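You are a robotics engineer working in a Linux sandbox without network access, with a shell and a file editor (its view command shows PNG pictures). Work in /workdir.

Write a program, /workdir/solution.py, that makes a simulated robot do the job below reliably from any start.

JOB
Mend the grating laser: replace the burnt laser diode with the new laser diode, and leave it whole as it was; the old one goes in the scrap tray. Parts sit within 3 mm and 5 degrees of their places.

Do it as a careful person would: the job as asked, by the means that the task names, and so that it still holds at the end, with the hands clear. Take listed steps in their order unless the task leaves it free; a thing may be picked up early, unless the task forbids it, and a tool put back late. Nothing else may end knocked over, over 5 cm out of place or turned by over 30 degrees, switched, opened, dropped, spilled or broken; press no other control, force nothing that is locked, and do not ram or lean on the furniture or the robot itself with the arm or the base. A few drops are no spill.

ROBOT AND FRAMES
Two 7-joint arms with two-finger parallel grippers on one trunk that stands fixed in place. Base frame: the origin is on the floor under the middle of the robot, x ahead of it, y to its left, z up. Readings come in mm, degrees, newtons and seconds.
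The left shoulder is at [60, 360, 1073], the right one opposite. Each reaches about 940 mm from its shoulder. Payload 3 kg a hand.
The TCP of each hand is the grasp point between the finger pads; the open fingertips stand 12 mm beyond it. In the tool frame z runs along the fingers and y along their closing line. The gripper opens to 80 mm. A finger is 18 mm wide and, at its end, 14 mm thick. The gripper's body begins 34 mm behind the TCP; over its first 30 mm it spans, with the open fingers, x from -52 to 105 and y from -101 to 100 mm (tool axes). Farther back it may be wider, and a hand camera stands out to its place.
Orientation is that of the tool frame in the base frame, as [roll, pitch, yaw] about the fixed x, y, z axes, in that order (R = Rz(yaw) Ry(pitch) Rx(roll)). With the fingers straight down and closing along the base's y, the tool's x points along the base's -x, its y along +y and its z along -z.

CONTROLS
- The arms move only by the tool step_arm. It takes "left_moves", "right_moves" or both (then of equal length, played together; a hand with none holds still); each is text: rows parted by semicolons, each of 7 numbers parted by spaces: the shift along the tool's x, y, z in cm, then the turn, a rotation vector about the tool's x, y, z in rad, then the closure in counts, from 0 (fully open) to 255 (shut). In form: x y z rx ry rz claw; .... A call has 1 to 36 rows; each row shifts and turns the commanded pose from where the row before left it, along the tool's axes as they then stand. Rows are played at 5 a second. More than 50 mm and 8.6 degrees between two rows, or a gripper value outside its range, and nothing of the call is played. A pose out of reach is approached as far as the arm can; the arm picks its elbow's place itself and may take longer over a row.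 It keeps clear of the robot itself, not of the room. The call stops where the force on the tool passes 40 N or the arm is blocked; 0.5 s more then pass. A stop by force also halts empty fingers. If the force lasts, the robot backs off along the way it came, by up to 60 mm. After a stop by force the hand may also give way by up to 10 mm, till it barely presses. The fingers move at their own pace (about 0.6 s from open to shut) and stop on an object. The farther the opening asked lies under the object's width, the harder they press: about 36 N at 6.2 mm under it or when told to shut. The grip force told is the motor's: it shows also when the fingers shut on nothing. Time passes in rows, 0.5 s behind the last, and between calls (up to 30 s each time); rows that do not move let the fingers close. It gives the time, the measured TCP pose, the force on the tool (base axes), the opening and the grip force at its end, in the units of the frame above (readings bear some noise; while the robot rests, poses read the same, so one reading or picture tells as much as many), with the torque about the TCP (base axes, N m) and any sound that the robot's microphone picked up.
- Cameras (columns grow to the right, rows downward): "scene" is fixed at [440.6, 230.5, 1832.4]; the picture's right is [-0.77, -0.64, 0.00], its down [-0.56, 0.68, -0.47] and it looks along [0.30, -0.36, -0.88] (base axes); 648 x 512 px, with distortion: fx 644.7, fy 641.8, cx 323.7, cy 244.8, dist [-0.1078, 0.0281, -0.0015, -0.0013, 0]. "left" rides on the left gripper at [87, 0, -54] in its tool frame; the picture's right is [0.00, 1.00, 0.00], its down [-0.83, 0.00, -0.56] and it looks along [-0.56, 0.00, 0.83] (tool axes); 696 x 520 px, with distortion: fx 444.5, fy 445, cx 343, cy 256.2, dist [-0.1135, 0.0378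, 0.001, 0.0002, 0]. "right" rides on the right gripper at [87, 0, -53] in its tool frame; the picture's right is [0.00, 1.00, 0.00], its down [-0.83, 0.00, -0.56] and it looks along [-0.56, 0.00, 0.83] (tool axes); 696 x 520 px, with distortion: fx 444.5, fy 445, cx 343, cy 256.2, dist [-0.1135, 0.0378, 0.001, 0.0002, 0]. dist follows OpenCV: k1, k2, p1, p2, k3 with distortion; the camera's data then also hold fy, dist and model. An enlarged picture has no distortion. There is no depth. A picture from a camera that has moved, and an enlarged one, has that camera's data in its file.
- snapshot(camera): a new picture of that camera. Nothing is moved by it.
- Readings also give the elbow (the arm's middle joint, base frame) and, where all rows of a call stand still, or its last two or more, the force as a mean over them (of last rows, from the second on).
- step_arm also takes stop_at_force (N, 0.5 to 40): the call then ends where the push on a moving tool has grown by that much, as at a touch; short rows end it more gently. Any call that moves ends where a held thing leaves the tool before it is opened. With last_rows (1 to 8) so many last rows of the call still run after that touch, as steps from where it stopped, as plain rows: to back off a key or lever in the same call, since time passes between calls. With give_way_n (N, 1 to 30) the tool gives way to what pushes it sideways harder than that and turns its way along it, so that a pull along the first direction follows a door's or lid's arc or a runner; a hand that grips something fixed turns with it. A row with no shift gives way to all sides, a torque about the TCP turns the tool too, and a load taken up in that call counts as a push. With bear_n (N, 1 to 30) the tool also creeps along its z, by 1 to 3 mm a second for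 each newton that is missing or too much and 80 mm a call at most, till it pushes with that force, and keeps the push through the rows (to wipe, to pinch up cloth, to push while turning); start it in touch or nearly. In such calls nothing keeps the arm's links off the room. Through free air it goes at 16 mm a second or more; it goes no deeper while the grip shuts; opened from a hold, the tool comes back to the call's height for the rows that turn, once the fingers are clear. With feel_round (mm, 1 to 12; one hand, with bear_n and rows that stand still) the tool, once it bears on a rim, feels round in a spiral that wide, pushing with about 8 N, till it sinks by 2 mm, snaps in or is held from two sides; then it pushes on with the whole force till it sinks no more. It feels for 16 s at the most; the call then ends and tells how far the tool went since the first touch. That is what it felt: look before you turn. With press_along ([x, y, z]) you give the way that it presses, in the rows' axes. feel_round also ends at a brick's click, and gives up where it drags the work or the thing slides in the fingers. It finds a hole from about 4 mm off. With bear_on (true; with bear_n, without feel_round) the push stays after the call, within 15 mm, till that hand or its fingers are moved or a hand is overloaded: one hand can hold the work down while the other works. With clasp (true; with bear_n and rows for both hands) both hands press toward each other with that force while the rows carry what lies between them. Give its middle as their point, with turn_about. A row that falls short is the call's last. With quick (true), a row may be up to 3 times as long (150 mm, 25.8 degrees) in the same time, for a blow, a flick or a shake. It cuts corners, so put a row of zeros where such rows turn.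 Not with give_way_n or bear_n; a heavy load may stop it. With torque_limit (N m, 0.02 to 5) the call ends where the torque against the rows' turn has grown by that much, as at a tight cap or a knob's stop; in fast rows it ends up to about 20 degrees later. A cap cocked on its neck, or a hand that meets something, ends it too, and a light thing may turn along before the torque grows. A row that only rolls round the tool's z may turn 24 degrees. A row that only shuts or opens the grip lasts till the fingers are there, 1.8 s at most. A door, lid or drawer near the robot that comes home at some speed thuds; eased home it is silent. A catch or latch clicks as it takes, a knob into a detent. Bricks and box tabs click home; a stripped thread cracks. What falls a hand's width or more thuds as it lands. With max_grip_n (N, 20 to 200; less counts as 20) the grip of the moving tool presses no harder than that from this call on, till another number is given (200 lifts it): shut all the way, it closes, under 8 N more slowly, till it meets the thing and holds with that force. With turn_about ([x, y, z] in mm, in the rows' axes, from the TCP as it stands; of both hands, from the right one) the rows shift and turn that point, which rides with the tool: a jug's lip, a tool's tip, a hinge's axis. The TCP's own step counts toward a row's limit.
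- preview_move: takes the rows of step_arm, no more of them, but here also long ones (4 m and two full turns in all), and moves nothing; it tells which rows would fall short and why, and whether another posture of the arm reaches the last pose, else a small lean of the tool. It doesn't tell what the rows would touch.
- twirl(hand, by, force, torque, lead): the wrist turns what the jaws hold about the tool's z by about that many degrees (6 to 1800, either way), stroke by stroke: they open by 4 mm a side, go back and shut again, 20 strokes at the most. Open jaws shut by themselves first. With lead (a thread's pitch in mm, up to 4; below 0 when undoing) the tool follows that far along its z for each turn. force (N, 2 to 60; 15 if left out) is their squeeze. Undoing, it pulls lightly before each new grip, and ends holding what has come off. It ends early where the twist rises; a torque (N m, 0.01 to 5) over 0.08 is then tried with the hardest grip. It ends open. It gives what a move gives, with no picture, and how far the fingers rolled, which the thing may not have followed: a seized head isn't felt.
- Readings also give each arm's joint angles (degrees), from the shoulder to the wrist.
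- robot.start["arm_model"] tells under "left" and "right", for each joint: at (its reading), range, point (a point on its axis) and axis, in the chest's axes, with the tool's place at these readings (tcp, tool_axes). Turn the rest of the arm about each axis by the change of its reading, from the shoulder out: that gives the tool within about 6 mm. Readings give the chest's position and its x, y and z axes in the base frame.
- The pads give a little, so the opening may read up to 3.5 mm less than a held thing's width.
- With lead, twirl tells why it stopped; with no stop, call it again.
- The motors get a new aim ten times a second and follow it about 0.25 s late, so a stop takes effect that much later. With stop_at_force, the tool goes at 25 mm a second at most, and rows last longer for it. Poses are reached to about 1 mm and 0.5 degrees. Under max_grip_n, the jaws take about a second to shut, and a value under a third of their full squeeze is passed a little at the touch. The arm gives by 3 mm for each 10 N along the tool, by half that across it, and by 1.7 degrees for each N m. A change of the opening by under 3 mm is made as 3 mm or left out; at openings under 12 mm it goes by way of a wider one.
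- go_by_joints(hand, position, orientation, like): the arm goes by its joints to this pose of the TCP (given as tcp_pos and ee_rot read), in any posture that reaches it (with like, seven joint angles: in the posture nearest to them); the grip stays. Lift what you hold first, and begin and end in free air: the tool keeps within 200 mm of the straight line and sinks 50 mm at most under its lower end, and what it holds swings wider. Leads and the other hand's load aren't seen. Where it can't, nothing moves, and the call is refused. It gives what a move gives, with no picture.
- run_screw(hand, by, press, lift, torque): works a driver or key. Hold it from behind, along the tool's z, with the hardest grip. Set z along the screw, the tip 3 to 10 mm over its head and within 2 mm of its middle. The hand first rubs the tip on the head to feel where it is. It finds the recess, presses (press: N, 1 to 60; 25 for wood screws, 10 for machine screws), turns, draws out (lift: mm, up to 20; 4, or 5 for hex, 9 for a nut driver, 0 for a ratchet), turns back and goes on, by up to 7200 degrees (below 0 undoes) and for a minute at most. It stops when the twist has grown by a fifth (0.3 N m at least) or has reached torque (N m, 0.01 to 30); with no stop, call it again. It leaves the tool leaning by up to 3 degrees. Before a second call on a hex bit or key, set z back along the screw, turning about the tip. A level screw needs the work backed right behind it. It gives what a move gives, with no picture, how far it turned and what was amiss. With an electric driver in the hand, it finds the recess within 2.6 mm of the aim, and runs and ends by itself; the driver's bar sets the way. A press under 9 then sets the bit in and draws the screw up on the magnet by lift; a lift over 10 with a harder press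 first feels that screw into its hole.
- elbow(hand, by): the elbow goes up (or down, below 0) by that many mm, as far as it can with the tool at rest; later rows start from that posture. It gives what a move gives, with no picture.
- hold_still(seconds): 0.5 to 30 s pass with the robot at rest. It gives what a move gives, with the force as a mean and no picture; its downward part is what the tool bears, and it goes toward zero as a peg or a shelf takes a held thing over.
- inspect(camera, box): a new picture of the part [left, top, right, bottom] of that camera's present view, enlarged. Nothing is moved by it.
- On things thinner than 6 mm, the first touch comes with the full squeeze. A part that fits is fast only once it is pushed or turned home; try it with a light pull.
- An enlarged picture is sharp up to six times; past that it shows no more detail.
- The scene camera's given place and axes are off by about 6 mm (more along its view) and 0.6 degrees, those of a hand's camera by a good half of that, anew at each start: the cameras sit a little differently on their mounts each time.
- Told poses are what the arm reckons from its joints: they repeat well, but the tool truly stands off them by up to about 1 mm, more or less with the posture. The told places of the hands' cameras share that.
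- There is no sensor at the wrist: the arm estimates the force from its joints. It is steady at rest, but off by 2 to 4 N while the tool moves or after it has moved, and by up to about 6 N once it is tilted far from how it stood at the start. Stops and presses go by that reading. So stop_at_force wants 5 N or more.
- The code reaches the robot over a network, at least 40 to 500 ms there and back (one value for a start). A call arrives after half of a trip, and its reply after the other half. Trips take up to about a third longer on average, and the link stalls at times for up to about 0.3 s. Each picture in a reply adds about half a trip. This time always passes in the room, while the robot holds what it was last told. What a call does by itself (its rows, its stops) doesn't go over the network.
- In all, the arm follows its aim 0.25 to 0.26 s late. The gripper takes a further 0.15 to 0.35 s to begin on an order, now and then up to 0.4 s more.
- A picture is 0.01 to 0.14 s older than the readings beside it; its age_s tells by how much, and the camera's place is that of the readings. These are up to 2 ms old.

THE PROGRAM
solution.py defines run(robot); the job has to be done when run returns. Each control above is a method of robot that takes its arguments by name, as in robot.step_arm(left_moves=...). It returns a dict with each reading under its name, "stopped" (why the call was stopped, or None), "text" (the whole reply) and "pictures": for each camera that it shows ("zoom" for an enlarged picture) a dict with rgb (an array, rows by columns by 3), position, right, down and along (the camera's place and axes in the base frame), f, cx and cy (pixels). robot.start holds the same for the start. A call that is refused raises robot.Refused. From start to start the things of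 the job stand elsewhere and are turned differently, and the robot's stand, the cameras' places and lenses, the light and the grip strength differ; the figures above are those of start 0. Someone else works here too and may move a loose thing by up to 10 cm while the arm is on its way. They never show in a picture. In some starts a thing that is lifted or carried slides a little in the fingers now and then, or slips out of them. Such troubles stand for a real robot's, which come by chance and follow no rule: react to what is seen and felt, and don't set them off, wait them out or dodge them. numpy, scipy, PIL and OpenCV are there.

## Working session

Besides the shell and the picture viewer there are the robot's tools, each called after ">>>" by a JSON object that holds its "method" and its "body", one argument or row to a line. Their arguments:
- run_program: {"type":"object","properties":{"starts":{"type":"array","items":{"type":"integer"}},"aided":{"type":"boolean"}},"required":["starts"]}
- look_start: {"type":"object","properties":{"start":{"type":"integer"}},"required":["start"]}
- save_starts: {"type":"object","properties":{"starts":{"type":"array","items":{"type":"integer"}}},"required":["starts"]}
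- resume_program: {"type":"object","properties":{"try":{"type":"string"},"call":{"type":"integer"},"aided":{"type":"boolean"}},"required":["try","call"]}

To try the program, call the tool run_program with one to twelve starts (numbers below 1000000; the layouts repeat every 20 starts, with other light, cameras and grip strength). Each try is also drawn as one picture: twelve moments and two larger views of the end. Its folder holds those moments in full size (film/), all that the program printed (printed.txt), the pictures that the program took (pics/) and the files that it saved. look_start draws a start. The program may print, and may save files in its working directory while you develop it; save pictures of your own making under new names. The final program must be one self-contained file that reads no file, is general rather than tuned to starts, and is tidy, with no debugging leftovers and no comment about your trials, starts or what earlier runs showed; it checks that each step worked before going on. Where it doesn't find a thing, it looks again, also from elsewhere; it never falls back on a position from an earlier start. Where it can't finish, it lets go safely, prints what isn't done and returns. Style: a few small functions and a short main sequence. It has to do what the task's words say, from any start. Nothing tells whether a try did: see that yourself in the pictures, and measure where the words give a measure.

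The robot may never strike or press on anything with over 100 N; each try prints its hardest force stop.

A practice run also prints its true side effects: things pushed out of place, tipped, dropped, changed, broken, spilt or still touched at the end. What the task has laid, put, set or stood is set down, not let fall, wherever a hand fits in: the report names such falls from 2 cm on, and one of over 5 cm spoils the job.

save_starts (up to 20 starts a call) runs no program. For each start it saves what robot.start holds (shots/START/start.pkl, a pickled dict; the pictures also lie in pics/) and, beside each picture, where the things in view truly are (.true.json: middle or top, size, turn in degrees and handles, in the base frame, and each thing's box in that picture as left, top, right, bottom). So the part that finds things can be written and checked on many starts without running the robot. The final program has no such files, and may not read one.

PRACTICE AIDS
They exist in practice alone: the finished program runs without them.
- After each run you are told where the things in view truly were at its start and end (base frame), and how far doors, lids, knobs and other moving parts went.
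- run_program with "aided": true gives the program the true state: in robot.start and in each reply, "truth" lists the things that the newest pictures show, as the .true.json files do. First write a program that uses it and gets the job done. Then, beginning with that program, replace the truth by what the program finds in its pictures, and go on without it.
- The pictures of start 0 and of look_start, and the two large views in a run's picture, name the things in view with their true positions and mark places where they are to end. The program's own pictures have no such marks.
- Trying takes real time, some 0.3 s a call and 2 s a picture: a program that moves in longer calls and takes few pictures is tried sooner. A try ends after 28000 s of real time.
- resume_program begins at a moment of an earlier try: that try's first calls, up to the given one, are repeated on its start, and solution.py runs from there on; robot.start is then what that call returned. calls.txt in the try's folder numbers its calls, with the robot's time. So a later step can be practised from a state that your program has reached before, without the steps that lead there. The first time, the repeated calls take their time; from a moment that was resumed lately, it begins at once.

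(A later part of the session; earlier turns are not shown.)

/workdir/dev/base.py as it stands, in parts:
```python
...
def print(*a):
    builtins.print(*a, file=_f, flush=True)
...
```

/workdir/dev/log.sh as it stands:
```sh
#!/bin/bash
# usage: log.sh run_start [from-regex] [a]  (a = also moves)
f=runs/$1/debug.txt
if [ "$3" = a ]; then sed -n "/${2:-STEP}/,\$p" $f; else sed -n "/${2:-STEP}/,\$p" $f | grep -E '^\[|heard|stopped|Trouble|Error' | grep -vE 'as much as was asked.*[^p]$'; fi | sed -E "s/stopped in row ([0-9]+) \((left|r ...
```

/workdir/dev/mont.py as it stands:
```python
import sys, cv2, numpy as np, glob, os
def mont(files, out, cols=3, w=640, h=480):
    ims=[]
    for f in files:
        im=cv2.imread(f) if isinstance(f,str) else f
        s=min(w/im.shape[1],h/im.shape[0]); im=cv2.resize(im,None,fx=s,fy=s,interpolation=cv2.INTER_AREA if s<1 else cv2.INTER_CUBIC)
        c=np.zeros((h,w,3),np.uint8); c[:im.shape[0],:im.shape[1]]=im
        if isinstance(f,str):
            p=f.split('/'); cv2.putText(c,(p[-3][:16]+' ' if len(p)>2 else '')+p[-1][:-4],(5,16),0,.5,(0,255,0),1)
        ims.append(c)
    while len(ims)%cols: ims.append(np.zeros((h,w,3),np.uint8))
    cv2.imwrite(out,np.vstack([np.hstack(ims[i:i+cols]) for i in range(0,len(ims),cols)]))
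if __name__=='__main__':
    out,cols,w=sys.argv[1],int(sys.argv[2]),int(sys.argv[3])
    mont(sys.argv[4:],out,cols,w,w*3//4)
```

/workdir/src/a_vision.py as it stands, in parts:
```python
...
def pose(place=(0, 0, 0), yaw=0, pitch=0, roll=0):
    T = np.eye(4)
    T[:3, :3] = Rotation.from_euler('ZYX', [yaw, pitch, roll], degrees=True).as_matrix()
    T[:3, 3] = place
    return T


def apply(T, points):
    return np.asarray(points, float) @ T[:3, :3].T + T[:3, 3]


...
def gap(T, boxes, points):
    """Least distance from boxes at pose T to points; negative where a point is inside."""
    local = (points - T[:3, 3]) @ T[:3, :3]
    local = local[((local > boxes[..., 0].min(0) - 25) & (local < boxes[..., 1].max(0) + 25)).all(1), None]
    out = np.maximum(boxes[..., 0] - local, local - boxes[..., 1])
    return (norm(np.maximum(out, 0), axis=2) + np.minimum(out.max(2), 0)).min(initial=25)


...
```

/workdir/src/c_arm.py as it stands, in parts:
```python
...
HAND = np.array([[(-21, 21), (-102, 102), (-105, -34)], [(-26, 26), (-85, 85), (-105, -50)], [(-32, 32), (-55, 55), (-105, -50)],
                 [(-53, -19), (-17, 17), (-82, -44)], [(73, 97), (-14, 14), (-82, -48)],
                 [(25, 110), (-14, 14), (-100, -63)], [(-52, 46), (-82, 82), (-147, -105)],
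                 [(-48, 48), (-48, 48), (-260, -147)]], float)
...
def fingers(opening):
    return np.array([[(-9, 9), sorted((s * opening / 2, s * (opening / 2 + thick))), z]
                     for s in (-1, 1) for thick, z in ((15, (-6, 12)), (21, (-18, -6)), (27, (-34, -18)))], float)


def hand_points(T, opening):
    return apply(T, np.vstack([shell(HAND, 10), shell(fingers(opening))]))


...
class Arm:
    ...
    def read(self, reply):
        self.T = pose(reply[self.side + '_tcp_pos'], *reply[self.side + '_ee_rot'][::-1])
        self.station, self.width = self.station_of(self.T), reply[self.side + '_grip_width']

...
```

```bash
cd /workdir; grep -n "take burnt" runs/013_start18/debug.txt; n=$(grep -n "take burnt" runs/013_start18/debug.txt | head -1 | cut -d: -f1); sed -n "$((n-8)),$((n+42))p" runs/013_start18/debug.txt | grep -v "look " | cut -c1-420
```

```text
224:[222] take burnt diode short -1.0 width 15.2 
253:[252] take burnt diode short 0.4 width 15.0 
[214] way burnt diode right -39.2 [ 826.2 -105.8  933.2   95.7   38.     0. ] 25 3 
    <215> r t 420.3 n 22 [ 825.7 -105.5  992.6] [-179.8   37.7  -84.1] F [-0.8 -2.5 -0.2] w 80.1 J [ 13  57  -6  48  44  77 -97]  
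[218] way burnt diode right -37.5 [ 821.3 -107.4  932.8   96.4   38.    -0. ] 25 3 
    <219> r t 424.7 n 1 [ 825.8 -105.5  992.7] [-179.7   37.7  -84.1] F [-0.9 -2.5  0.1] w 25.1 J [ 13  57  -6  48  44  77 -97]  
    <220> r t 426.6 n 4 [ 821.1 -107.7  956.7] [179.9  38.1 -83.8] F [-0.9 -0.7 -0.1] w 25.1 J [  13   57   -5   52   44   74 -100]  
    <221> r t 429.6 n 10 [ 821.  -107.4  931.8] [179.9  38.1 -83.2] F [-2.  -2.5 -0.1] w 25.1 J [  13   59   -4   52   44   72 -102] {'stop_at_force': 7} 
    <222> r t 431.2 n 1 [ 821.  -107.3  932.3] [179.9  38.1 -83.2] F [-2.5 -2.4  0.8] w 15.2 J [  13   59   -4   52   44   72 -102]  
[222] take burnt diode short -1.0 width 15.2 
    <223> l t 433.0 n 3 [ 538.1  112.9 1198.7] [-180.     8.1  138. ] F [ 0.5  1.  -0.8] w 80.1 J [ 18  -9   8 112   4  69 -17]  
    <224> l t 438.8 n 21 [782.  -99.4 958.4] [-179.9   43.   105.6] F [ 2.   1.3 -0.4] w 0.0 J [ 15  55  22  65  24  35 -67]  
    <225> l t 440.7 n 4 [782.9 -98.8 945. ] [178.4  44.2 104.6] F [-6.1  4.7 23.3] w 0.0 J [ 15  57  24  66  25  32 -70]  
    <226> l t 442.2 n 3 [779.9 -99.5 914.7] [-179.3   42.3  105.4] F [0.7 0.  0.5] w 0.0 J [ 15  59  23  64  24  33 -69]  stopped in row 3 (left hand): the force on the tool passed its limit at 40 N (the readings are from after the stop); the commanded pose is now the measured one
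[226] TROUBLE the left hand did not get through: stopped in row 3 (left hand): the force on the tool passed its limit at 40 N (the readings are from after the stop); the commanded pose is now the measured one 
    <227> r t 443.9 n 11 [ 821.1 -107.5  932.1] [179.9  38.  -83.2] F [-1.2 -2.2  0.2] w 15.2 J [  13   59   -4   52   44   72 -101] {'stop_at_force': 7} stopped in row 4 (right hand): the force on the tool changed by as much as was asked; the commanded pose now lies on the row's line, as far along as the tool got
    <228> r t 445.7 n 1 [ 821.1 -107.5  932.3] [179.9  38.  -83.2] F [-0.4 -1.3  0.1] w 24.2 J [  13   59   -4   52   44   72 -101]  
    <229> r t 448.1 n 7 [ 821.  -107.8  977.6] [179.9  38.  -83.2] F [ 0.  -1.9  0. ] w 24.2 J [ 12  56  -4  50  43  76 -99]  
    <230> r t 450.1 n 4 [ 821.  -107.6 1022.4] [179.9  38.  -83.2] F [-1.  -0.6  1.4] w 24.2 J [ 12  55  -4  46  42  80 -95]  
    <231> r t 456.0 n 21 [ 538.9 -348.8 1198.6] [ 180.     8.2 -137.7] F [-0.8 -2.1  1.4] w 80.1 J [ 18 -20 -16 122   0  71 -40]  
    <232> l t 457.9 n 4 [779.8 -99.1 960. ] [-179.3   42.3  105.5] F [ 0.6  0.1 -0.8] w 0.0 J [ 15  55  22  65  23  36 -66]  
    <233> l t 463.1 n 21 [ 538.3  113.  1199.2] [-179.8    8.2  138.1] F [-0.6  1.2 -1.4] w 80.1 J [ 18 -10   8 112   4  69 -17]  
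[233] STEP scrap_burnt_diode 4 
[239] holds 39 ['l 8.0', 'r 7.9', 'l 7.5', 'r 7.3'] 
[240] way burnt diode right -39.1 [ 826.5 -106.1  933.9   97.1   38.     0. ] 25 3 
    <241> r t 484.3 n 22 [ 827.6 -106.4  993.4] [-179.7   38.1  -83. ] F [-1.6 -1.7  1.1] w 80.1 J [ 12  58  -3  44  42  78 -96]  
[244] way burnt diode right -37.9 [ 822.1 -107.5  932.7   96.6   38.    -0. ] 25 3 
    <245> r t 490.8 n 5 [ 822.  -107.7  993.1] [179.4  38.2 -83.5] F [-0.4 -0.9  0.9] w 80.1 J [ 12  57  -3  48  42  78 -97]  
[248] way burnt diode right -37.3 [ 822.1 -107.5  932.9   97.3   38.     0. ] 25 3 
    <249> r t 495.5 n 1 [ 822.  -107.7  993. ] [179.4  38.2 -83.5] F [-0.5 -0.8  0.9] w 25.3 J [ 12  57  -3  48  42  78 -97]  
    <250> r t 497.4 n 4 [ 821.7 -107.6  956.8] [179.8  37.8 -83.3] F [-0.6  0.6  0.7] w 25.3 J [ 12  58  -3  51  42  74 -99]  
    <251> r t 500.4 n 10 [ 822.1 -107.7  933.3] [-179.8   38.   -82.1] F [ 0.  -2.1  1.2] w 25.3 J [  12   60   -2   51   42   73 -101] {'stop_at_force': 7} 
    <252> r t 502.1 n 1 [ 821.6 -107.4  932.9] [-180.    38.   -82.2] F [-3.  -3.1  1.5] w 15.0 J [  12   60   -2   51   42   73 -101]  
[252] take burnt diode short 0.4 width 15.0 
    <253> l t 503.9 n 3 [ 538.2  113.  1199.2] [-179.9    8.2  138.1] F [ 0.6  1.1 -1. ] w 80.1 J [ 18 -10   8 112   4  69 -17]  
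    <254> l t 509.3 n 22 [781.4 -99.7 957.4] [179.7  42.8 105.1] F [ 1.1  1.6 -0.9] w 0.0 J [ 15  55  23  65  24  35 -67]  
    <255> l t 511.2 n 4 [ 781.8 -100.8  926.6] [-179.8   43.1  105.5] F [ 0.4  0.7 -2. ] w 0.0 J [ 15  58  23  64  24  33 -69]  
    <256> l t 514.0 n 10 [782.3 -99.7 914.8] [-179.7   43.   105.5] F [ 0.6  0.4 -0.9] w 0.0 J [ 15  60  24  64  24  33 -70] {'stop_at_force': 7} stopped in row 9 (left hand): the force on the tool changed by as much as was asked; the commanded pose now lies on the row's line, as far along as the tool got
[256] hold left [ 781.8 -100.2  913.2  -74.7   43.    -0. ] short 1.6 
    <257> l t 516.6 n 8 [ 782.4 -100.   914.7] [179.7  43.7 105.2] F [-7.2  3.9 26.7] w 0.0 J [ 15  60  24  64  24  32 -70] {'bear_n': 26, 'bear_on': True} 
    <258> r t 521.3 n 15 [ 821.1 -107.6  962.3] [-179.5   38.1  -82.1] F [-2.1  0.   0.4] w 15.2 J [  11   58   -2   50   42   74 -100]   heard: pop
    <259> l t 524.0 n 8 [ 782.5 -100.2  914.8] [-179.9   43.1  105.4] F [1.  1.4 1.8] w 0.0 J [ 15  60  24  64  24  32 -70] {'bear_n': 2} 
    <260> l t 526.4 n 7 [ 781.9 -100.8  957.1] [-179.7   43.   105.5] F [ 1.   1.6 -0.5] w 0.0 J [ 15  56  23  64  23  35 -67]  
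    <261> l t 528.0 n 3 [ 782.8 -100.   960.9] [-179.7   43.1  105.5] F [ 0.9  1.4 -2.3] w 0.0 J [ 15  56  23  64  23  36 -67]  
    <262> l t 530.6 n 7 [ 781.8  -99.8 1065.4] [-179.7   43.1  105.5] F [ 1.4  1.2 -2.3] w 0.0 J [ 15  49  22  60  21  44 -60]  
    <263> l t 535.5 n 19 [ 538.8  112.1 1198.5] [179.7   8.1 137.9] F [ 1.4  0.2 -1.2] w 80.1 J [ 15  -9  11 112   4  69 -17]  
[263] carry burnt diode 5.2 [ 643.7 -158.5  894.1  144.1  -27.     0. ] 
```

```bash
cd /workdir; cat dev/base.py | head -100; cat dev/offplan.py; cat dev/util.py
```

```text
import numpy as np, cv2, pickle
from scipy.spatial.transform import Rotation as Rot
np.set_printoptions(precision=2, suppress=True, linewidth=200)
FLIP = np.diag([-1., 1., -1.])
def attitude(yaw, lean=0, side=0):
    return Rot.from_euler('ZYX', [yaw, -lean, side], degrees=True).as_matrix() @ FLIP
def angles(R, near):
    y, l, s = Rot.from_matrix(R@FLIP).as_euler('ZYX', degrees=True)
    return np.array([near+(y-near+180) % 360-180, -l, s])

class Arm:
    def __init__(s, robot, hand):
        s.robot, s.hand = robot, hand
        s.a = np.zeros(3)
        s.read(robot.start)
        s.claw = int(np.clip(round(255*(1-s.width/80)),0,255))
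    def read(s, r):
        h = s.hand
        s.r = r
        s.p = np.array(r[h+'_tcp_pos'], float)
        s.R = Rot.from_euler('xyz', r[h+'_ee_rot'], degrees=True).as_matrix()
        s.a = angles(s.R, s.a[0])
        s.width = r[h+'_grip_width']; s.force = np.array(r[h+'_force'])
        return r
    def rows(s, p, a, step, turn):
        d = np.asarray(p, float)-s.p; da = np.asarray(a,float)-s.a
        n = int(max(1, np.ceil(np.linalg.norm(d)/step), np.ceil(np.linalg.norm(da)/turn)))
        out = []
        for i in range(n):
            Ri, Rj = attitude(*(s.a+da*i/n)), attitude(*(s.a+da*(i+1)/n))
            out.append([*(Ri.T@d/n/10), *Rot.from_matrix(Ri.T@Rj).as_rotvec()])
        return out
    def text(s, rows):
        return '; '.join(' '.join('%.5f' % v for v in r[:6])+' %d' % s.claw for r in rows)
    def play(s, rows, **kw):
        r = s.read(s.robot.step_arm(**{s.hand+'_moves': s.text(rows)}, **kw))
        print(s.hand[0], 't', r['t'], s.p, s.a, 'F', s.force, 'w', s.width, 'J', r[s.hand+'_joint angles'], (r['stopped'] or '')[:70])
        return r
    def move(s, p, a=None, step=30, turn=7, **kw):
        a = s.a if a is None else np.array((list(a)+[0,0])[:3], float)
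        rows = s.rows(p, a, step, turn)
        for i in range(0, len(rows), 36):
            part = rows[i:i+36]
            s.a = s.a+(a-s.a)*len(part)/(len(rows)-i)
            r = s.play(part, **kw)
            if r['stopped']: break
        return r
    def grip(s, width, **kw):
        s.claw = int(np.clip(round(255*(1-width/80)),0,255))
        return s.play([[0]*6], **kw)

def project(pic, P):
    P = np.atleast_2d(np.asarray(P, float))-pic['position']
    z = P@pic['along']; x = P@pic['right']/z; y = P@pic['down']/z
    if 'dist' in pic and pic['dist'] is not None:
        k1,k2,p1,p2,k3 = pic['dist']; r2 = x*x+y*y; g = 1+r2*(k1+r2*(k2+r2*k3))
        x, y = x*g+2*p1*x*y+p2*(r2+2*x*x), y*g+p1*(r2+2*y*y)+2*p2*x*y
    return np.stack([pic['cx']+pic['f']*x, pic['cy']+pic.get('fy', pic['f'])*y], -1)

def thing(r, name):
    for x in r['truth']:
        if x['name'] == name: return x

def zoom(robot, cam, pic, P, half):
    u, v = project(pic, P)[0]
    H, W = pic['rgb'].shape[:2]
    u = np.clip(u, half, W-half); v = np.clip(v, half*.75, H-half*.75)
    return robot.inspect(camera=cam, box=[int(u-half), int(v-half*.75), int(u+half), int(v+half*.75)])
LOG = []
def look(robot, cam, P=None, half=None, tag=''):
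    r = robot.snapshot(camera=cam)
    LOG.append((tag, r))
    if P is not None:
        r = zoom(robot, cam, r['pictures'][cam], P, half)
        LOG.append((tag+'z', r))
    return r
import builtins
_f = open('debug.txt','w') if __name__!='base' else None
def print(*a):
    builtins.print(*a, file=_f, flush=True)
def run(robot):
    try: job(robot)
    finally: pickle.dump(LOG, open('log.pkl','wb'))
def st(r,*names):
    print('    ',[(n[:5],thing(r,n)['centre'],thing(r,n)['yaw'],thing(r,n)['tilt'],thing(r,n)['foot_top_z']) for n in names if thing(r,n)], r.get('heard'), [x for x in r['text'].split('\n') if ':' not in x or 'feel' in x or 'touch' in x])
def aim(target, cam_pos, xhint):
    al = np.asarray(target,float)-cam_pos; al/=np.linalg.norm(al)
    dn = np.asarray(xhint,float); dn = dn-al*(dn@al); dn/=np.linalg.norm(dn)
    rt = np.cross(dn, al)
    C = np.array([[0,1,0],[-.8274,0,-.5616],[-.5616,0,.8274]]).T
    R = np.stack([rt,dn,al],1)@C.T
    return np.asarray(cam_pos,float)-R@[87,0,-54], R
exec(open('/workdir/dev/vis.py').read())
np.set_printoptions(precision=0)
VERB[0]=False
def place(arm,st,w=80):
    arm.station=np.array(st,float); arm.T=tool(st); arm.width=w
def setup(st):
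    rb=Fake(st); b=Bench(rb); Tr=truth(st); P=lambda n,z:pose([*Tr[n]['centre'][:2],z],Tr[n]['yaw']) if n in Tr else None
    b.laser.pose=P('grating laser',870); b.hood.pose=b.laser.pose@pose((0,0,24)); b.tray.pose=P('scrap tray',870); b.holder.pose=P('diode holder',870)
    b.centre=b.laser.pose[:3,3]-(50,0,0)
    for a in b.arms: place(a,b.lookout(a))
    ly=b.laser.pose[1,3]
    b.roughness=lambda T,r: 0.02 if T[1,3]<ly-100 else .3
    if 'ball driver' in Tr:
        b.clutter=apply(P('ball driver',870),shell([[(-85,-15),(-11,11),(20,24)]]))
    return b,Tr
LAST={}
def note(*a,shot=None): LAST[a[0]]=a
def desc(w): return 'NONE' if not w else f'{w[0].side[0]} e{LAST["way"][3]} y{w[3][3]:.0f} l{w[3][4]:.0f} t{w[3][5]:.0f} o{w[2]}'
if __name__=='__main__':
  for st in map(int,sys.argv[1:]) if sys.argv[1:] else range(20):
    t=time.time(); b,Tr=setup(st); d=Tr['new laser diode']
    D=[pose([*d['centre'][:2],870],d['yaw']+e)@LYING@pose((0,0,5)) for e in (90,-90)]; b.new.pose=D[0]
    spots=hood_spots(b); w=b.plan(b.hood,HOOD_GRIPS,spots,-9); out=f'{st:2} hood {desc(w)}'
    b.hood.pose=b.best(w[0],spots,w[1],30,b.obstacles(w[0],b.hood),b.hood)[2] if w else spots[0][0]
    b.burnt.pose=b.laser.pose@SOCKET; w=None
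    for i,(le,h) in enumerate(product((7,2),holds(b))):
        w=b.plan(b.burnt,SLANTED_GRIPS,tray_spots(b),le,h)
        if w: out+=f' | burnt {desc(w)} hold#{i}/{LAST["holds"][1]} {LAST["holds"][2][0]} y{h[1][3]:.0f} l{h[1][4]:.0f} {apply(inv(b.laser.pose),h[1][:3])[:2]}'; break
    else: out+=f' | NO PULL {LAST["holds"]}'
    b.burnt.pose=None
    for T in D:
        b.new.pose=T; w=b.plan(b.new,SLANTED_GRIPS,socket_spots(b),4)
        if w: out+=f' | direct {desc(w)}'
        else:
            sp=regrip_spots(b); w=b.plan(b.new,FLAT_GRIPS,sp,-9); out+=f' | stage {desc(w)}'
    print(out,f'{time.time()-t:.0f}s',flush=True)
import json, cv2, numpy as np, sys
sys.path.insert(0,'/workdir/dev')
from base import project, attitude, angles, Rot, thing
def load(png):
    d=json.load(open(png[:-4]+'.json'))
    for k in ('position','right','down','along','dist'):
        if k in d: d[k]=np.array(d[k],float)
    d['rgb']=cv2.imread(png)[:,:,::-1].copy()
    return d
def ray(pic,uv):
    uv=np.atleast_2d(np.asarray(uv,float))
    K=np.array([[pic['f'],0,pic['cx']],[0,pic.get('fy',pic['f']),pic['cy']],[0,0,1]])
    n=cv2.undistortPoints(uv.reshape(-1,1,2),K,pic.get('dist',np.zeros(5))).reshape(-1,2)
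    return n[:,:1]*pic['right']+n[:,1:]*pic['down']+pic['along']
def hit(pic,uv,axis,val):
    r=ray(pic,uv); return pic['position']+r*((val-pic['position'][axis])/r[:,axis])[:,None]
```

```bash
cd /workdir; cat > /tmp/g.py <<'E'
import sys; sys.path.insert(0,'/workdir')
exec(open('src/a_vision.py').read()+open('src/b_things.py').read()+open('src/c_arm.py').read())
np.set_printoptions(precision=1,suppress=True)
R=pose((821,-107.3,932.3),-83.2,38.1,179.9)
P=hand_points(R,15.2)
for z in range(975,905,-6):
    L=pose((782,-99.4,z),105.6,43,-179.9)
    out=[]
    for i,b in enumerate(np.vstack([HAND,fingers(0)])):
        out.append(round(gap(L,b[None],P),1))
    print(z,out)
L=pose((782,-99.4,950),105.6,43,-179.9)
loc=apply(inv(L),P)
for i,b in enumerate(np.vstack([HAND,fingers(0)])):
    o=np.maximum(b[:,0]-loc,loc-b[:,1]); d=norm(np.maximum(o,0),axis=1)+np.minimum(o.max(1),0); k=d.argmin()
    print(i,round(d[k],1),'in L',loc[k],'in R',apply(inv(R),P[k]))
E
python3 /tmp/g.py
```

```text
975 [np.float64(16.3), np.float64(25.0), np.float64(25.0), np.float64(20.8), np.float64(25.0), np.float64(25.0), np.float64(25.0), np.float64(25.0), np.float64(1.1), np.float64(14.2), np.float64(21.3), np.float64(2.6), np.float64(8.6), np.float64(8.7)]
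969 [np.float64(12.3), np.float64(25.0), np.float64(25.0), np.float64(17.4), np.float64(25.0), np.float64(25.0), np.float64(25.0), np.float64(25.0), np.float64(4.7), np.float64(14.1), np.float64(21.3), np.float64(5.8), np.float64(13.3), np.float64(12.7)]
963 [np.float64(9.3), np.float64(23.9), np.float64(22.6), np.float64(13.5), np.float64(25.0), np.float64(25.0), np.float64(25.0), np.float64(25.0), np.float64(6.8), np.float64(12.0), np.float64(21.3), np.float64(6.8), np.float64(14.9), np.float64(16.8)]
957 [np.float64(9.6), np.float64(19.9), np.float64(19.4), np.float64(10.3), np.float64(25.0), np.float64(25.0), np.float64(25.0), np.float64(25.0), np.float64(3.2), np.float64(12.8), np.float64(19.1), np.float64(3.1), np.float64(15.5), np.float64(20.9)]
951 [np.float64(13.0), np.float64(17.1), np.float64(15.3), np.float64(6.5), np.float64(25.0), np.float64(25.0), np.float64(25.0), np.float64(25.0), np.float64(4.1), np.float64(15.9), np.float64(18.7), np.float64(0.6), np.float64(17.2), np.float64(23.1)]
945 [np.float64(17.1), np.float64(16.2), np.float64(12.4), np.float64(4.4), np.float64(25.0), np.float64(25.0), np.float64(25.0), np.float64(25.0), np.float64(7.0), np.float64(14.8), np.float64(20.2), np.float64(-3.0), np.float64(14.2), np.float64(24.3)]
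939 [np.float64(16.1), np.float64(17.4), np.float64(12.0), np.float64(3.0), np.float64(25.0), np.float64(25.0), np.float64(25.0), np.float64(25.0), np.float64(7.2), np.float64(13.0), np.float64(23.2), np.float64(-1.5), np.float64(10.5), np.float64(22.4)]
933 [np.float64(14.9), np.float64(20.4), np.float64(14.4), np.float64(3.9), np.float64(25.0), np.float64(25.0), np.float64(25.0), np.float64(25.0), np.float64(9.2), np.float64(11.1), np.float64(20.3), np.float64(-1.1), np.float64(7.5), np.float64(18.8)]
927 [np.float64(16.0), np.float64(24.0), np.float64(18.4), np.float64(2.8), np.float64(25.0), np.float64(25.0), np.float64(25.0), np.float64(25.0), np.float64(12.0), np.float64(12.2), np.float64(18.2), np.float64(-1.2), np.float64(3.9), np.float64(15.8)]
921 [np.float64(19.1), np.float64(22.4), np.float64(20.6), np.float64(3.9), np.float64(25.0), np.float64(25.0), np.float64(25.0), np.float64(25.0), np.float64(13.2), np.float64(14.9), np.float64(18.0), np.float64(-1.3), np.float64(0.8), np.float64(12.1)]
915 [np.float64(21.6), np.float64(22.3), np.float64(19.4), np.float64(6.8), np.float64(25.0), np.float64(25.0), np.float64(25.0), np.float64(25.0), np.float64(13.5), np.float64(14.8), np.float64(17.4), np.float64(1.1), np.float64(0.4), np.float64(8.4)]
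909 [np.float64(18.6), np.float64(23.8), np.float64(19.9), np.float64(7.8), np.float64(25.0), np.float64(25.0), np.float64(25.0), np.float64(25.0), np.float64(15.0), np.float64(15.4), np.float64(16.4), np.float64(5.8), np.float64(4.5), np.float64(6.0)]
0 13.7 in L [-34.7  20.9 -35.6] in R [-53.  17. -44.]
1 16.8 in L [-34.7  20.9 -35.6] in R [-53.  17. -44.]
2 14.7 in L [-34.7  20.9 -35.6] in R [-53.  17. -44.]
3 5.8 in L [-53.4  19.1 -38.6] in R [-53.  17. -63.]
4 86.7 in L [14.5 15.3 16. ] in R [-9.  22.6 12. ]
5 66.1 in L [-34.7  20.9 -35.6] in R [-53.  17. -44.]
6 64.7 in L [-87.6 -49.2 -51. ] in R [ -52.   82. -105.]
7 103.9 in L [-87.6 -49.2 -51. ] in R [ -52.   82. -105.]
8 4.8 in L [-13.7   0.7  10. ] in R [ -9.   34.6 -18. ]
9 16.6 in L [-25.6 -18.   -6.3] in R [-21.   53.4 -34. ]
10 18.9 in L [-24.5 -27.6  -7.3] in R [-21.   63.1 -34. ]
11 -0.1 in L [-6.5  7.3 11.9] in R [ -9.   28.6 -10. ]
12 16.6 in L [-13.7   0.7  10. ] in R [ -9.   34.6 -18. ]
13 23.2 in L [-27.7   1.2  -4.3] in R [-21.  34. -34.]
```

```bash
cd /workdir; for s in 013_start7 013_start18 011_start18 011_start14 012_start5; do echo == $s; grep -n -B6 -A8 "sink new" runs/$s/debug.txt | grep -vE "look (left|right) (laser|scrap|diode)" | sed -E 's/; the commanded pose.*got//; s/  +/ /g; s/\[ /[/g' | cut -c1-330; done
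```

```text
== 013_start7
219-[212] carry new diode 13.2 [798.5 -82.8 931.5 -74.1 50. -0. ] 
220- <213> l t 373.6 n 20 [798.4 -83.6 976.3] [179.8 50. 105.8] F [2.6 1.1 -2.8] w 15.2 J [24 53 6 63 53 39 -84] 
221-[215] grip new diode 0.76 [-1.1 -0.1 -0.2] yaw -0.0 z [0.005, -0.001, 1.0] ERR [-0.6 2.1 -0.6] tyaw -41.0 tilt 0 shot080
223- <218> l t 377.5 n 4 [794.5 -86.8 948.7] [179.7 50. 105.2] F [2.1 0.7 -1.8] w 15.2 J [23 55 7 64 53 38 -86] 
224- <219> l t 379.7 n 9 [794.6 -87. 939.1] [-179.5 50.1 105.3] F [2.6 -0.5 -2.8] w 15.2 J [23 56 8 63 53 38 -87] {'stop_at_force': 6} stopped in row 6 (left hand): the force on the tool changed by as much as was asked
225:[219] sink new diode short 6.4 [-0.1 0.2 6.4 0. -0.2 -0.4] 
226- <220> l t 397.1 n 8 [793.8 -85.2 934.3] [179.7 50.7 105.9] F [5.4 -1.2 3.5] w 15.2 J [22 56 10 65 53 35 -88] {'bear_n': 28, 'feel_round': 4} 
227-[220] felt [-0.9 2. 1.6 0.6 0.4 0.4] 
228- <221> l t 399.1 n 1 [793.8 -85.2 934.2] [179.9 50.6 106. ] F [2.6 0.6 -1.9] w 24.0 J [22 56 10 65 53 35 -88] 
229- <222> l t 401.3 n 7 [792.6 -85.2 973.7] [-179.9 50.1 106.2] F [3.2 -0.1 -1.8] w 24.0 J [22 52 9 66 51 37 -84] 
230- <223> l t 402.8 n 3 [794. -84.6 979.8] [179.9 50.6 106.1] F [3.9 1.7 -1.4] w 24.0 J [22 52 9 66 51 38 -84] 
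--
263-[252] carry new diode 13.9 [795.4 -99.3 932.7 57.8 44. 0. ] 
264- <253> r t 448.5 n 5 [795.5 -99.4 977.7] [-179.8 43.6 -122. ] F [-2. 0.2 -0.7] w 15.2 J [-38 76 78 90 -65 35 -16] 
265-[255] grip new diode 0.89 [-1.4 -0.6 1.1] yaw -0.0 z [0.01, 0.005, 1.0] ERR [-0.2 1.1 -1.1] tyaw -40.0 tilt 3 shot097
267- <257> r t 452.0 n 4 [793.2 -100.7 946.5] [179.7 44.6 -122.9] F [-2.2 2.2 -0.3] w 15.2 J [-38 78 75 91 -66 31 -16] 
268- <258> r t 453.8 n 9 [792.9 -100.5 940.5] [179.6 44.6 -122.9] F [-2.2 -0.5 -0.9] w 15.2 J [-38 79 75 90 -68 32 -15] {'stop_at_force': 6} stopped in row 4 (right hand): the force on the tool changed by as much as was asked
269:[258] sink new diode short 9.7 [-0.5 0.3 9.7 -0. 0. -0. ] 
270- <259> r t 463.8 n 8 [793.6 -100.5 930.6] [178.5 47.1 -124.1] F [-1.6 0.9 1.2] w 15.2 J [-38 80 74 91 -66 27 -16] {'bear_n': 28, 'feel_round': 4} stopped in row 8 (right hand): it sank and bears again, or is held from two sides; the commanded pose is now the measured one heard: snap
271-[259] felt [0.2 0.3 -0.2 -1.2 2.5 1.1] 
272- <260> r t 465.2 n 1 [794.5 -100. 930.7] [178.6 47.2 -124. ] F [-1.8 0.9 1.1] w 24.0 J [-38 80 73 90 -66 27 -16] 
273- <261> r t 467.5 n 7 [794.5 -100.5 975.1] [178.5 47.1 -124.1] F [-1.9 0.7 -1.9] w 24.0 J [-39 77 76 91 -63 30 -16] 
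275-[264] look right new diode 0.77 0.67 [798.6 -94.5 927.6] yaw 55.0 z [0.0, 0.0, 1.0] ERR [0.6 1.5 -1.4] tyaw -41.0 tilt 4 shot100
276-[264] seated [-0.5 0.7 0.7] 
277-[264] STEP close_laser 0 
== 013_start18
313-[311] carry new diode 12.7 [818. -92.9 931.9 -24.7 50. -0. ] 
314- <312> r t 637.1 n 23 [818.8 -93.6 977.6] [-180. 49.8 155.2] F [2.5 -0.9 2.3] w 14.7 J [68 63 -61 87 18 23 51] 
315-[314] grip new diode 0.80 [-0.1 0.2 0.8] yaw -0.0 z [0.003, -0.004, 1.0] ERR [-0.9 0.8 -1.3] tyaw 116.0 tilt 2 shot141
317- <316> r t 642.0 n 4 [811.9 -95.2 946.6] [-179.9 50.2 152.9] F [1.8 -1.4 2.1] w 15.0 J [69 66 -62 88 19 23 55] 
318- <317> r t 644.3 n 9 [811.7 -95.6 939.2] [-179.9 50.2 152.9] F [0.3 -1.7 2.3] w 15.0 J [69 67 -61 88 19 22 55] {'stop_at_force': 6} stopped in row 6 (right hand): the force on the tool changed by as much as was asked
319:[317] sink new diode short 8.4 [0.2 -0.4 8.4 -0.1 0. 0.3] 
320- <318> r t 648.4 n 8 [811.2 -95.1 930.6] [179.9 52.6 152.5] F [1.5 0.3 4.4] w 15.0 J [70 69 -63 88 18 21 58] {'bear_n': 28, 'feel_round': 4} stopped in row 8 (right hand): it sank and bears again, or is held from two sides; the commanded pose is now the measured one heard: snap
321-[318] felt [-0.3 0.1 -0.2 -0.5 2.4 0.5] 
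322- <319> r t 650.3 n 1 [811.2 -95.2 930.6] [180. 52.7 152.5] F [3. -0.8 6. ] w 24.0 J [70 69 -63 88 18 21 58] 
323- <320> r t 653.0 n 7 [811.3 -95.4 975.5] [179.9 52.6 152.5] F [1.3 -0.9 2.3] w 24.0 J [71 65 -64 89 17 23 56] 
325-[323] look right new diode 0.74 0.68 [819.1 -98.9 928.1] yaw -27.1 z [0.0, 0.0, 1.0] ERR [-0.9 1.1 -0.9] tyaw 114.0 tilt 2 shot144
326-[323] seated [0.3 -0.4 0.9] 
327-[323] STEP close_laser 0 
== 011_start18
== 011_start14
107- <107> r t 211.1 n 20 [744.1 -5.8 977.6] [-179.9 50. -81.9] F [-0.5 -0.8 -1.1] w 14.7 J [-4 47 32 78 33 55 -99] 
108-[109] grip new diode 0.84 [0.5 0. -0.7] yaw -0.0 z [0.005, 0.0, 1.0] ERR [-0.1 -0.2 -0.3] tyaw -101.0 tilt 0 shot023
110- <111> r t 215.6 n 4 [745. -8.1 948.3] [-179.9 50.1 -81.8] F [-0.9 -1.7 -1. ] w 14.7 J [-4 50 32 78 33 53 -101] 
111- <112> r t 217.2 n 3 [744.2 -8.3 946.7] [179.7 50.8 -82.1] F [-0.7 -1.4 -0.8] w 14.7 J [-4 50 32 78 33 53 -101] 
112- <113> r t 219.2 n 7 [744.1 -7.9 941.8] [180. 50.1 -81.4] F [-1.7 -1.7 -0.5] w 14.7 J [-4 51 32 78 33 53 -102] {'stop_at_force': 6} stopped in row 4 (right hand): the force on the tool changed by as much as was asked
113:[113] sink new diode short 8.0 [-0.7 0.4 8. 0.4 -0.2 0. ] 
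114- <114> r t 227.8 n 8 [743.7 -9.7 932.7] [-177.4 52.2 -79.8] F [-4.1 -0.3 -1.7] w 14.9 J [-5 51 34 80 34 51 -105] {'bear_n': 28, 'feel_round': 4} stopped in row 8 (right hand): it sank and bears again, or is held from two sides; the commanded pose is now the measured one heard: snap
115-[114] felt [-1.1 -1.4 -1.1 2. 1.9 -2.6] t: 227.8 left_tcp_pos: [497.8, 203.8, 1200.1] left_ee_rot: [180.0, 7.8, 137.8] left_force: [0.5, 0.3, -0.8] left_mean force: [0.33, 0.02, -0.19] left_wrist_torque: [-0.02, 0.07, -0.11] left_grip_width: 80.0 left_grip_force: 0.2 left_joint angles: [48.5, -24.5, -25.1, 124.3, -8.3, 70.8,
116- <115> r t 229.6 n 1 [744.2 -10. 932.3] [-177.3 52.2 -80.3] F [-0.6 -0.5 -1.4] w 23.8 J [-5 51 34 80 35 50 -105] 
117- <116> r t 232.1 n 7 [743.6 -10. 977.9] [-177.4 52.2 -80.3] F [-1.7 -0.4 -1. ] w 23.8 J [-6 47 34 80 35 53 -102] 
119-[119] look right new diode 0.74 0.67 [742.7 -0.3 928.1] yaw 98.4 z [0.0, 0.0, 1.0] ERR [0.7 -0.3 -0.9] tyaw -99.0 tilt 1 shot026
120-[119] seated [0.5 -0.4 0.4] 
121-[119] STEP close_laser 
== 012_start5grep: runs/012_start5/debug.txt: No such file or directory
```

```bash
cd /workdir; W=250 dev/log.sh 013_start17 "STEP fit_new_diode 0" a | head -48; ls runs/013_start17 | head -5; ls runs/013_start17/film
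```

```text
[333] STEP fit_new_diode 0 
 <334> l t 589.0 n 3 [585.7 -35.3 935.4] [-179.9 -41.1 6. ] F [-2.3 -2.3 -3.6] w 24.8 J [104 49 -64 121 30 12 -143] 
 <335> l t 596.3 n 28 [493.7 217.6 1200. ] [-179.9 7.9 137.9] F [0. -1.5 -2.1] w 79.9 J [118 52 -127 122 46 90 -60] 
[337] look right laser 0.94 0.90 [754.9 -11.4 870.4] yaw -99.1 ERR [2.9 2.6 0.4] ty -99.0 s185
[339] look right new diode 0.65 0.92 [571. 42.9 877.5] yaw -66.6 z [0.396, -0.918, 0.0] ERR [2. 3.5 -0.5] ty 23.0 tilt 90 s186
[339] seated [5.4 -190.2 -51.6] 
[340] way new diode left -3.7 [572.7 49.7 887.9 -148.6 15. 0. ] 44 66 
 <341> l t 607.8 n 22 [573.4 49.5 947.5] [179.9 15. 31.5] F [-0.3 2.7 -1.8] w 79.9 J [80 38 -62 105 47 73 -149] 
[343] look left new diode 0.69 0.66 [570. 39.7 877.4] yaw -66.9 z [0.393, -0.92, 0.0] ERR [1. 0.3 -0.6] ty 23.0 tilt 90 s187
[343] look left diode holder 0.99 0.99 [610.1 67.8 869.2] yaw 87.7 ERR [1.1 0.8 -0.8] ty -92.0 s188
[344] look left scrap tray 0.57 0.57 [588.1 -36.4 869.1] yaw 89.3 ERR [-2.9 -1.4 -0.9] ty -90.0 s189
[345] way new diode left 1.9 [571. 32.7 882.9 -81.9 -0. 0. ] 25 39 
 <346> l t 618.0 n 16 [570.9 32.8 943.8] [179.8 -0.1 98.1] F [1.9 2. 0.1] w 79.9 J [96 49 -75 110 53 66 -82] 
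[348] look left new diode 0.92 0.92 [569.2 39.3 877.5] yaw -66.8 z [0.394, -0.919, 0.0] ERR [0.2 -0.1 -0.5] ty 23.0 tilt 90 s190
[349] look left diode holder 0.99 1.00 [609.2 67.6 869.9] yaw 87.6 ERR [0.2 0.6 -0.1] ty -92.0 s191
[350] look left scrap tray 0.92 0.86 [590.7 -36.7 869.5] yaw 89.9 ERR [-0.3 -1.7 -0.5] ty -90.0 s192
[351] way new diode left 1.7 [570.2 32.4 883. -81.8 -0. 0. ] 25 44 
 <352> l t 626.4 n 1 [570.9 32.8 943.8] [179.8 -0.1 98.1] F [2. 2. 0.2] w 25.2 J [96 49 -75 110 53 66 -82] 
 <353> l t 628.1 n 4 [569.7 33. 906.7] [-180. 0.3 98.1] F [0.4 -0.3 0.4] w 25.2 J [94 52 -71 111 57 63 -84] 
 <354> l t 631.0 n 10 [570.1 31.3 883. ] [-179.8 -0.4 98. ] F [0.9 -0.6 0.5] w 25.2 J [93 53 -68 110 58 61 -84] sf7 
 <355> l t 632.4 n 1 [570.1 31.4 883. ] [-179.8 -0.4 98. ] F [0.8 -0.3 0.4] w 15.0 J [93 53 -68 110 58 61 -84] 
[355] take new diode short 0.0 width 15.0 
 <356> l t 634.3 n 5 [570.2 31. 902.5] [-179.8 -0.4 98. ] F [-0.6 1.2 -3. ] w 15.0 J [94 52 -71 110 56 63 -83] 
[356] carry new diode 12.2 [573.9 -216. 883. -12. -0. 0. ] 
 <357> l t 638.5 n 16 [575.2 -215.9 914.3] [-179.9 0.1 168. ] F [-1.5 1.3 -1.3] w 15.0 J [80 72 -67 58 62 81 16] 
[359] grip new diode 0.97 [-0.7 0.4 0.8] yaw 0.0 z [-0.001, -0.013, 1.0] ERR [-1.6 0.1 0.4] ty 81.0 tilt 90 s193
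 <360> l t 641.6 n 3 [572.7 -215.5 903.8] [-179.9 0.1 169. ] F [1.4 0.5 -1.2] w 15.0 J [81 72 -66 60 62 80 16] 
 <361> l t 644.8 n 13 [572.6 -215.8 882.6] [-179.9 0. 169. ] F [2.2 -0.3 0.3] w 15.0 J [80 73 -65 60 62 78 16] sf6 TOUCH12 
[361] lay new diode short 0.3 
 <362> l t 646.4 n 1 [572.6 -215.9 882.6] [-179.9 0.1 169. ] F [2.1 -0.2 0.3] w 24.1 J [80 73 -65 60 62 78 16] 
 <363> l t 650.6 n 7 [573.2 -215.9 927.2] [-180. -0.1 168.9] F [0.5 0.6 -1.3] w 24.1 J [35 54 23 61 -20 69 45] 
[363] TROUBLE the new diode is out of reach 
 <364> l t 651.9 n 12 [573.3 -215.8 927.2] [-180. -0.1 168.9] F [0.5 0.6 -1.3] w 24.1 J [35 54 23 61 -20 69 45] 
 <365> l t 653.0 n 12 [573.3 -215.8 927.2] [-180. -0.1 168.9] F [0.5 0.7 -1.3] w 24.1 J [35 54 23 61 -20 69 45] 
 <366> l t 654.2 n 12 [573.3 -215.8 927.2] [-180. -0.1 168.9] F [0.5 0.6 -1.3] w 24.1 J [35 54 23 61 -20 69 45] 
[366] TROUBLE the left hand did not get through: out of reach 
 <367> l t 655.4 n 12 [573.3 -215.8 927.2] [-180. -0.1 168.9] F [0.4 0.5 -1.3] w 24.1 J [35 54 23 61 -20 69 45] 
 <368> l t 656.5 n 12 [573.3 -215.8 927.2] [-180. -0.1 168.9] F [0.5 0.6 -1.4] w 24.1 J [35 54 23 61 -20 69 45] 
 <369> l t 657.6 n 12 [573.3 -215.8 927.2] [-180. -0.1 168.9] F [0.5 0.6 -1.3] w 24.1 J [35 54 23 61 -20 69 45] 
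[369] TROUBLE the left hand did not get through: out of reach 
 <370> l t 658.8 n 12 [573.3 -215.8 927.2] [-180. -0.1 168.9] F [0.5 0.5 -1.4] w 24.1 J [35 54 23 61 -20 69 45] 
 <371> l t 660.0 n 12 [573.3 -215.8 927.2] [-180. -0.1 168.9] F [0.4 0.5 -1.3] w 24.1 J [35 54 23 61 -20 69 45] 
 <372> l t 661.1 n 12 [573.3 -215.8 927.2] [-180. -0.1 168.9] F [0.5 0.6 -1.4] w 24.1 J [35 54 23 61 -20 69 45] 
[372] TROUBLE the left hand did not get through: out of reach 
 <373> l t 662.3 n 12 [573.3 -215.8 927.2] [-180. -0.1 168.9] F [0.5 0.5 -1.4] w 24.1 J [35 54 23 61 -20 69 45] 
 <374> l t 663.4 n 12 [573.3 -215.8 927.2] [-180. -0.1 168.9] F [0.5 0.5 -1.3] w 24.1 J [35 54 23 61 -20 69 45] 
 <375> l t 664.6 n 12 [573.3 -215.8 927.2] [-180. -0.1 168.9] F [0.5 0.5 -1.3] w 24.1 J [35 54 23 61 -20 69 45] 
[375] TROUBLE the left hand did not get through: out of reach 
calls.txt
debug.txt
film
film.png
pics
00_0s.png
01_26s.png
02_61s.png
03_91s.png
04_121s.png
05_156s.png
06_217s.png
07_280s.png
08_350s.png
09_436s.png
10_572s.png
11_689s.png
```

```bash
cd /workdir; tail -8 runs/013_start17/debug.txt | cut -c1-200; python3 dev/mont.py /tmp/m.png 2 640 runs/013_start17/film/10_572s.png runs/013_start17/film/11_689s.png runs/013_start17/shot190.jpg runs/013_start17/shot193.jpg
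```

```text
    <391> l t 683.0 n 12 [ 573.3 -215.8  927.2] [-180.    -0.1  168.9] F [ 0.5  0.5 -1.4] w 24.1 J [ 35  54  23  61 -20  69  45]  
    <392> l t 684.1 n 12 [ 573.3 -215.8  927.2] [-180.    -0.1  168.9] F [ 0.5  0.5 -1.4] w 24.1 J [ 35  54  23  61 -20  69  45]  
    <393> l t 685.3 n 12 [ 573.3 -215.8  927.2] [-180.    -0.1  168.9] F [ 0.4  0.6 -1.4] w 24.1 J [ 35  54  23  61 -20  69  45]  
[393] TROUBLE the left hand did not get through: out of reach 
    <394> l t 686.5 n 12 [ 573.3 -215.8  927.2] [-180.    -0.1  168.9] F [ 0.4  0.5 -1.4] w 24.1 J [ 35  54  23  61 -20  69  45]  
    <395> l t 687.6 n 12 [ 573.3 -215.8  927.2] [-180.    -0.1  168.9] F [ 0.4  0.4 -1.4] w 24.1 J [ 35  54  23  61 -20  69  45]  
    <396> l t 688.8 n 12 [ 573.3 -215.8  927.2] [-180.    -0.1  168.9] F [ 0.5  0.5 -1.4] w 24.1 J [ 35  54  23  61 -20  69  45]  
[396] TROUBLE the left hand did not get through: out of reach 
```

View /tmp/m.png

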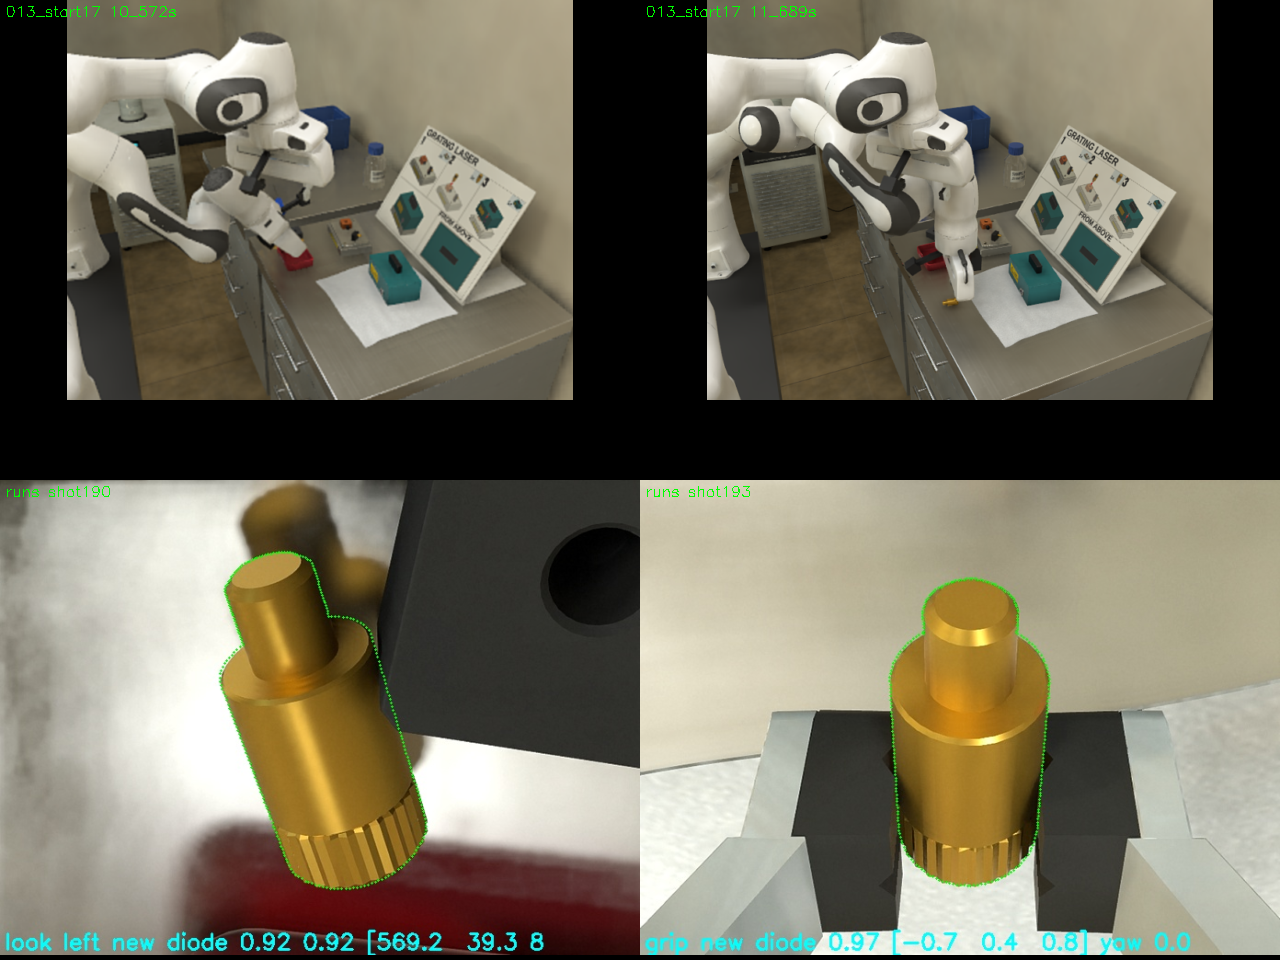

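```bash
cd /workdir; grep -h PREVIEW runs/*/debug.txt | cut -c1-420 | sort | uniq -c | sort -rn | head -20; cat dev/vis.py
```

```text
import sys, pickle, glob, json, time
for _f in sorted(glob.glob('/workdir/src/[a-e]_*.py')): exec(open(_f).read())
sys.path.insert(0,'/workdir/dev')
from mont import mont
np.set_printoptions(precision=2,suppress=True,linewidth=200)
def draw(pic,model,T,crop=None,up=1,gain=1.3,reach=3,im=None):
    if im is None:
        im=np.clip(pic.rgb[:,:,::-1]*gain,0,255).astype(np.uint8).copy()
        im=cv2.resize(im,None,fx=up,fy=up,interpolation=cv2.INTER_CUBIC)
    f=lambda q:tuple(np.round((q+.5)*up-.5).astype(int))
    allp=[]
    for c,own,n in outline(pic,model,T):
        for q in pic.project(apply(T,own)): cv2.circle(im,f(q),1,(0,255,0),-1); allp.append(f(q))
    if reach:
      for row in match(pic,model,T,reach)[0]: cv2.circle(im,f(row[3:5]),1,(255,0,255),-1)
    if crop and allp:
        a=np.maximum(np.min(allp,0)-crop,0); b=np.max(allp,0)+crop; im=im[a[1]:b[1],a[0]:b[0]]
    return im
def thing(r,name):
    for x in r['truth']:
        if x['name']==name: return x
class Fake:
    def __init__(s,st): s.start=pickle.load(open(f'/workdir/shots/{st}/start.pkl','rb'))
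    def snapshot(s,camera): return s.start
    def preview_move(s,**k): return {'text':'every row is in reach'}
def truth(st):
    T={}
    for c in ('left','right','scene'):
        for x in json.load(open(f'/workdir/shots/{st}/pics/000_{c}.true.json'))['things']: T[x['name']]=x
    return T
def yaw_of(T): return np.degrees(np.arctan2(T[1,0],T[0,0]))
def show(T): return f'{T[:3, 3]} yaw {np.degrees(np.arctan2(-T[0, 1], T[1, 1])):.1f} z {np.round(T[:3, 2], 3).tolist()}'
VERB=[True]
def note(*a,shot=None):
    if VERB[0]: print('    ',*a)
```

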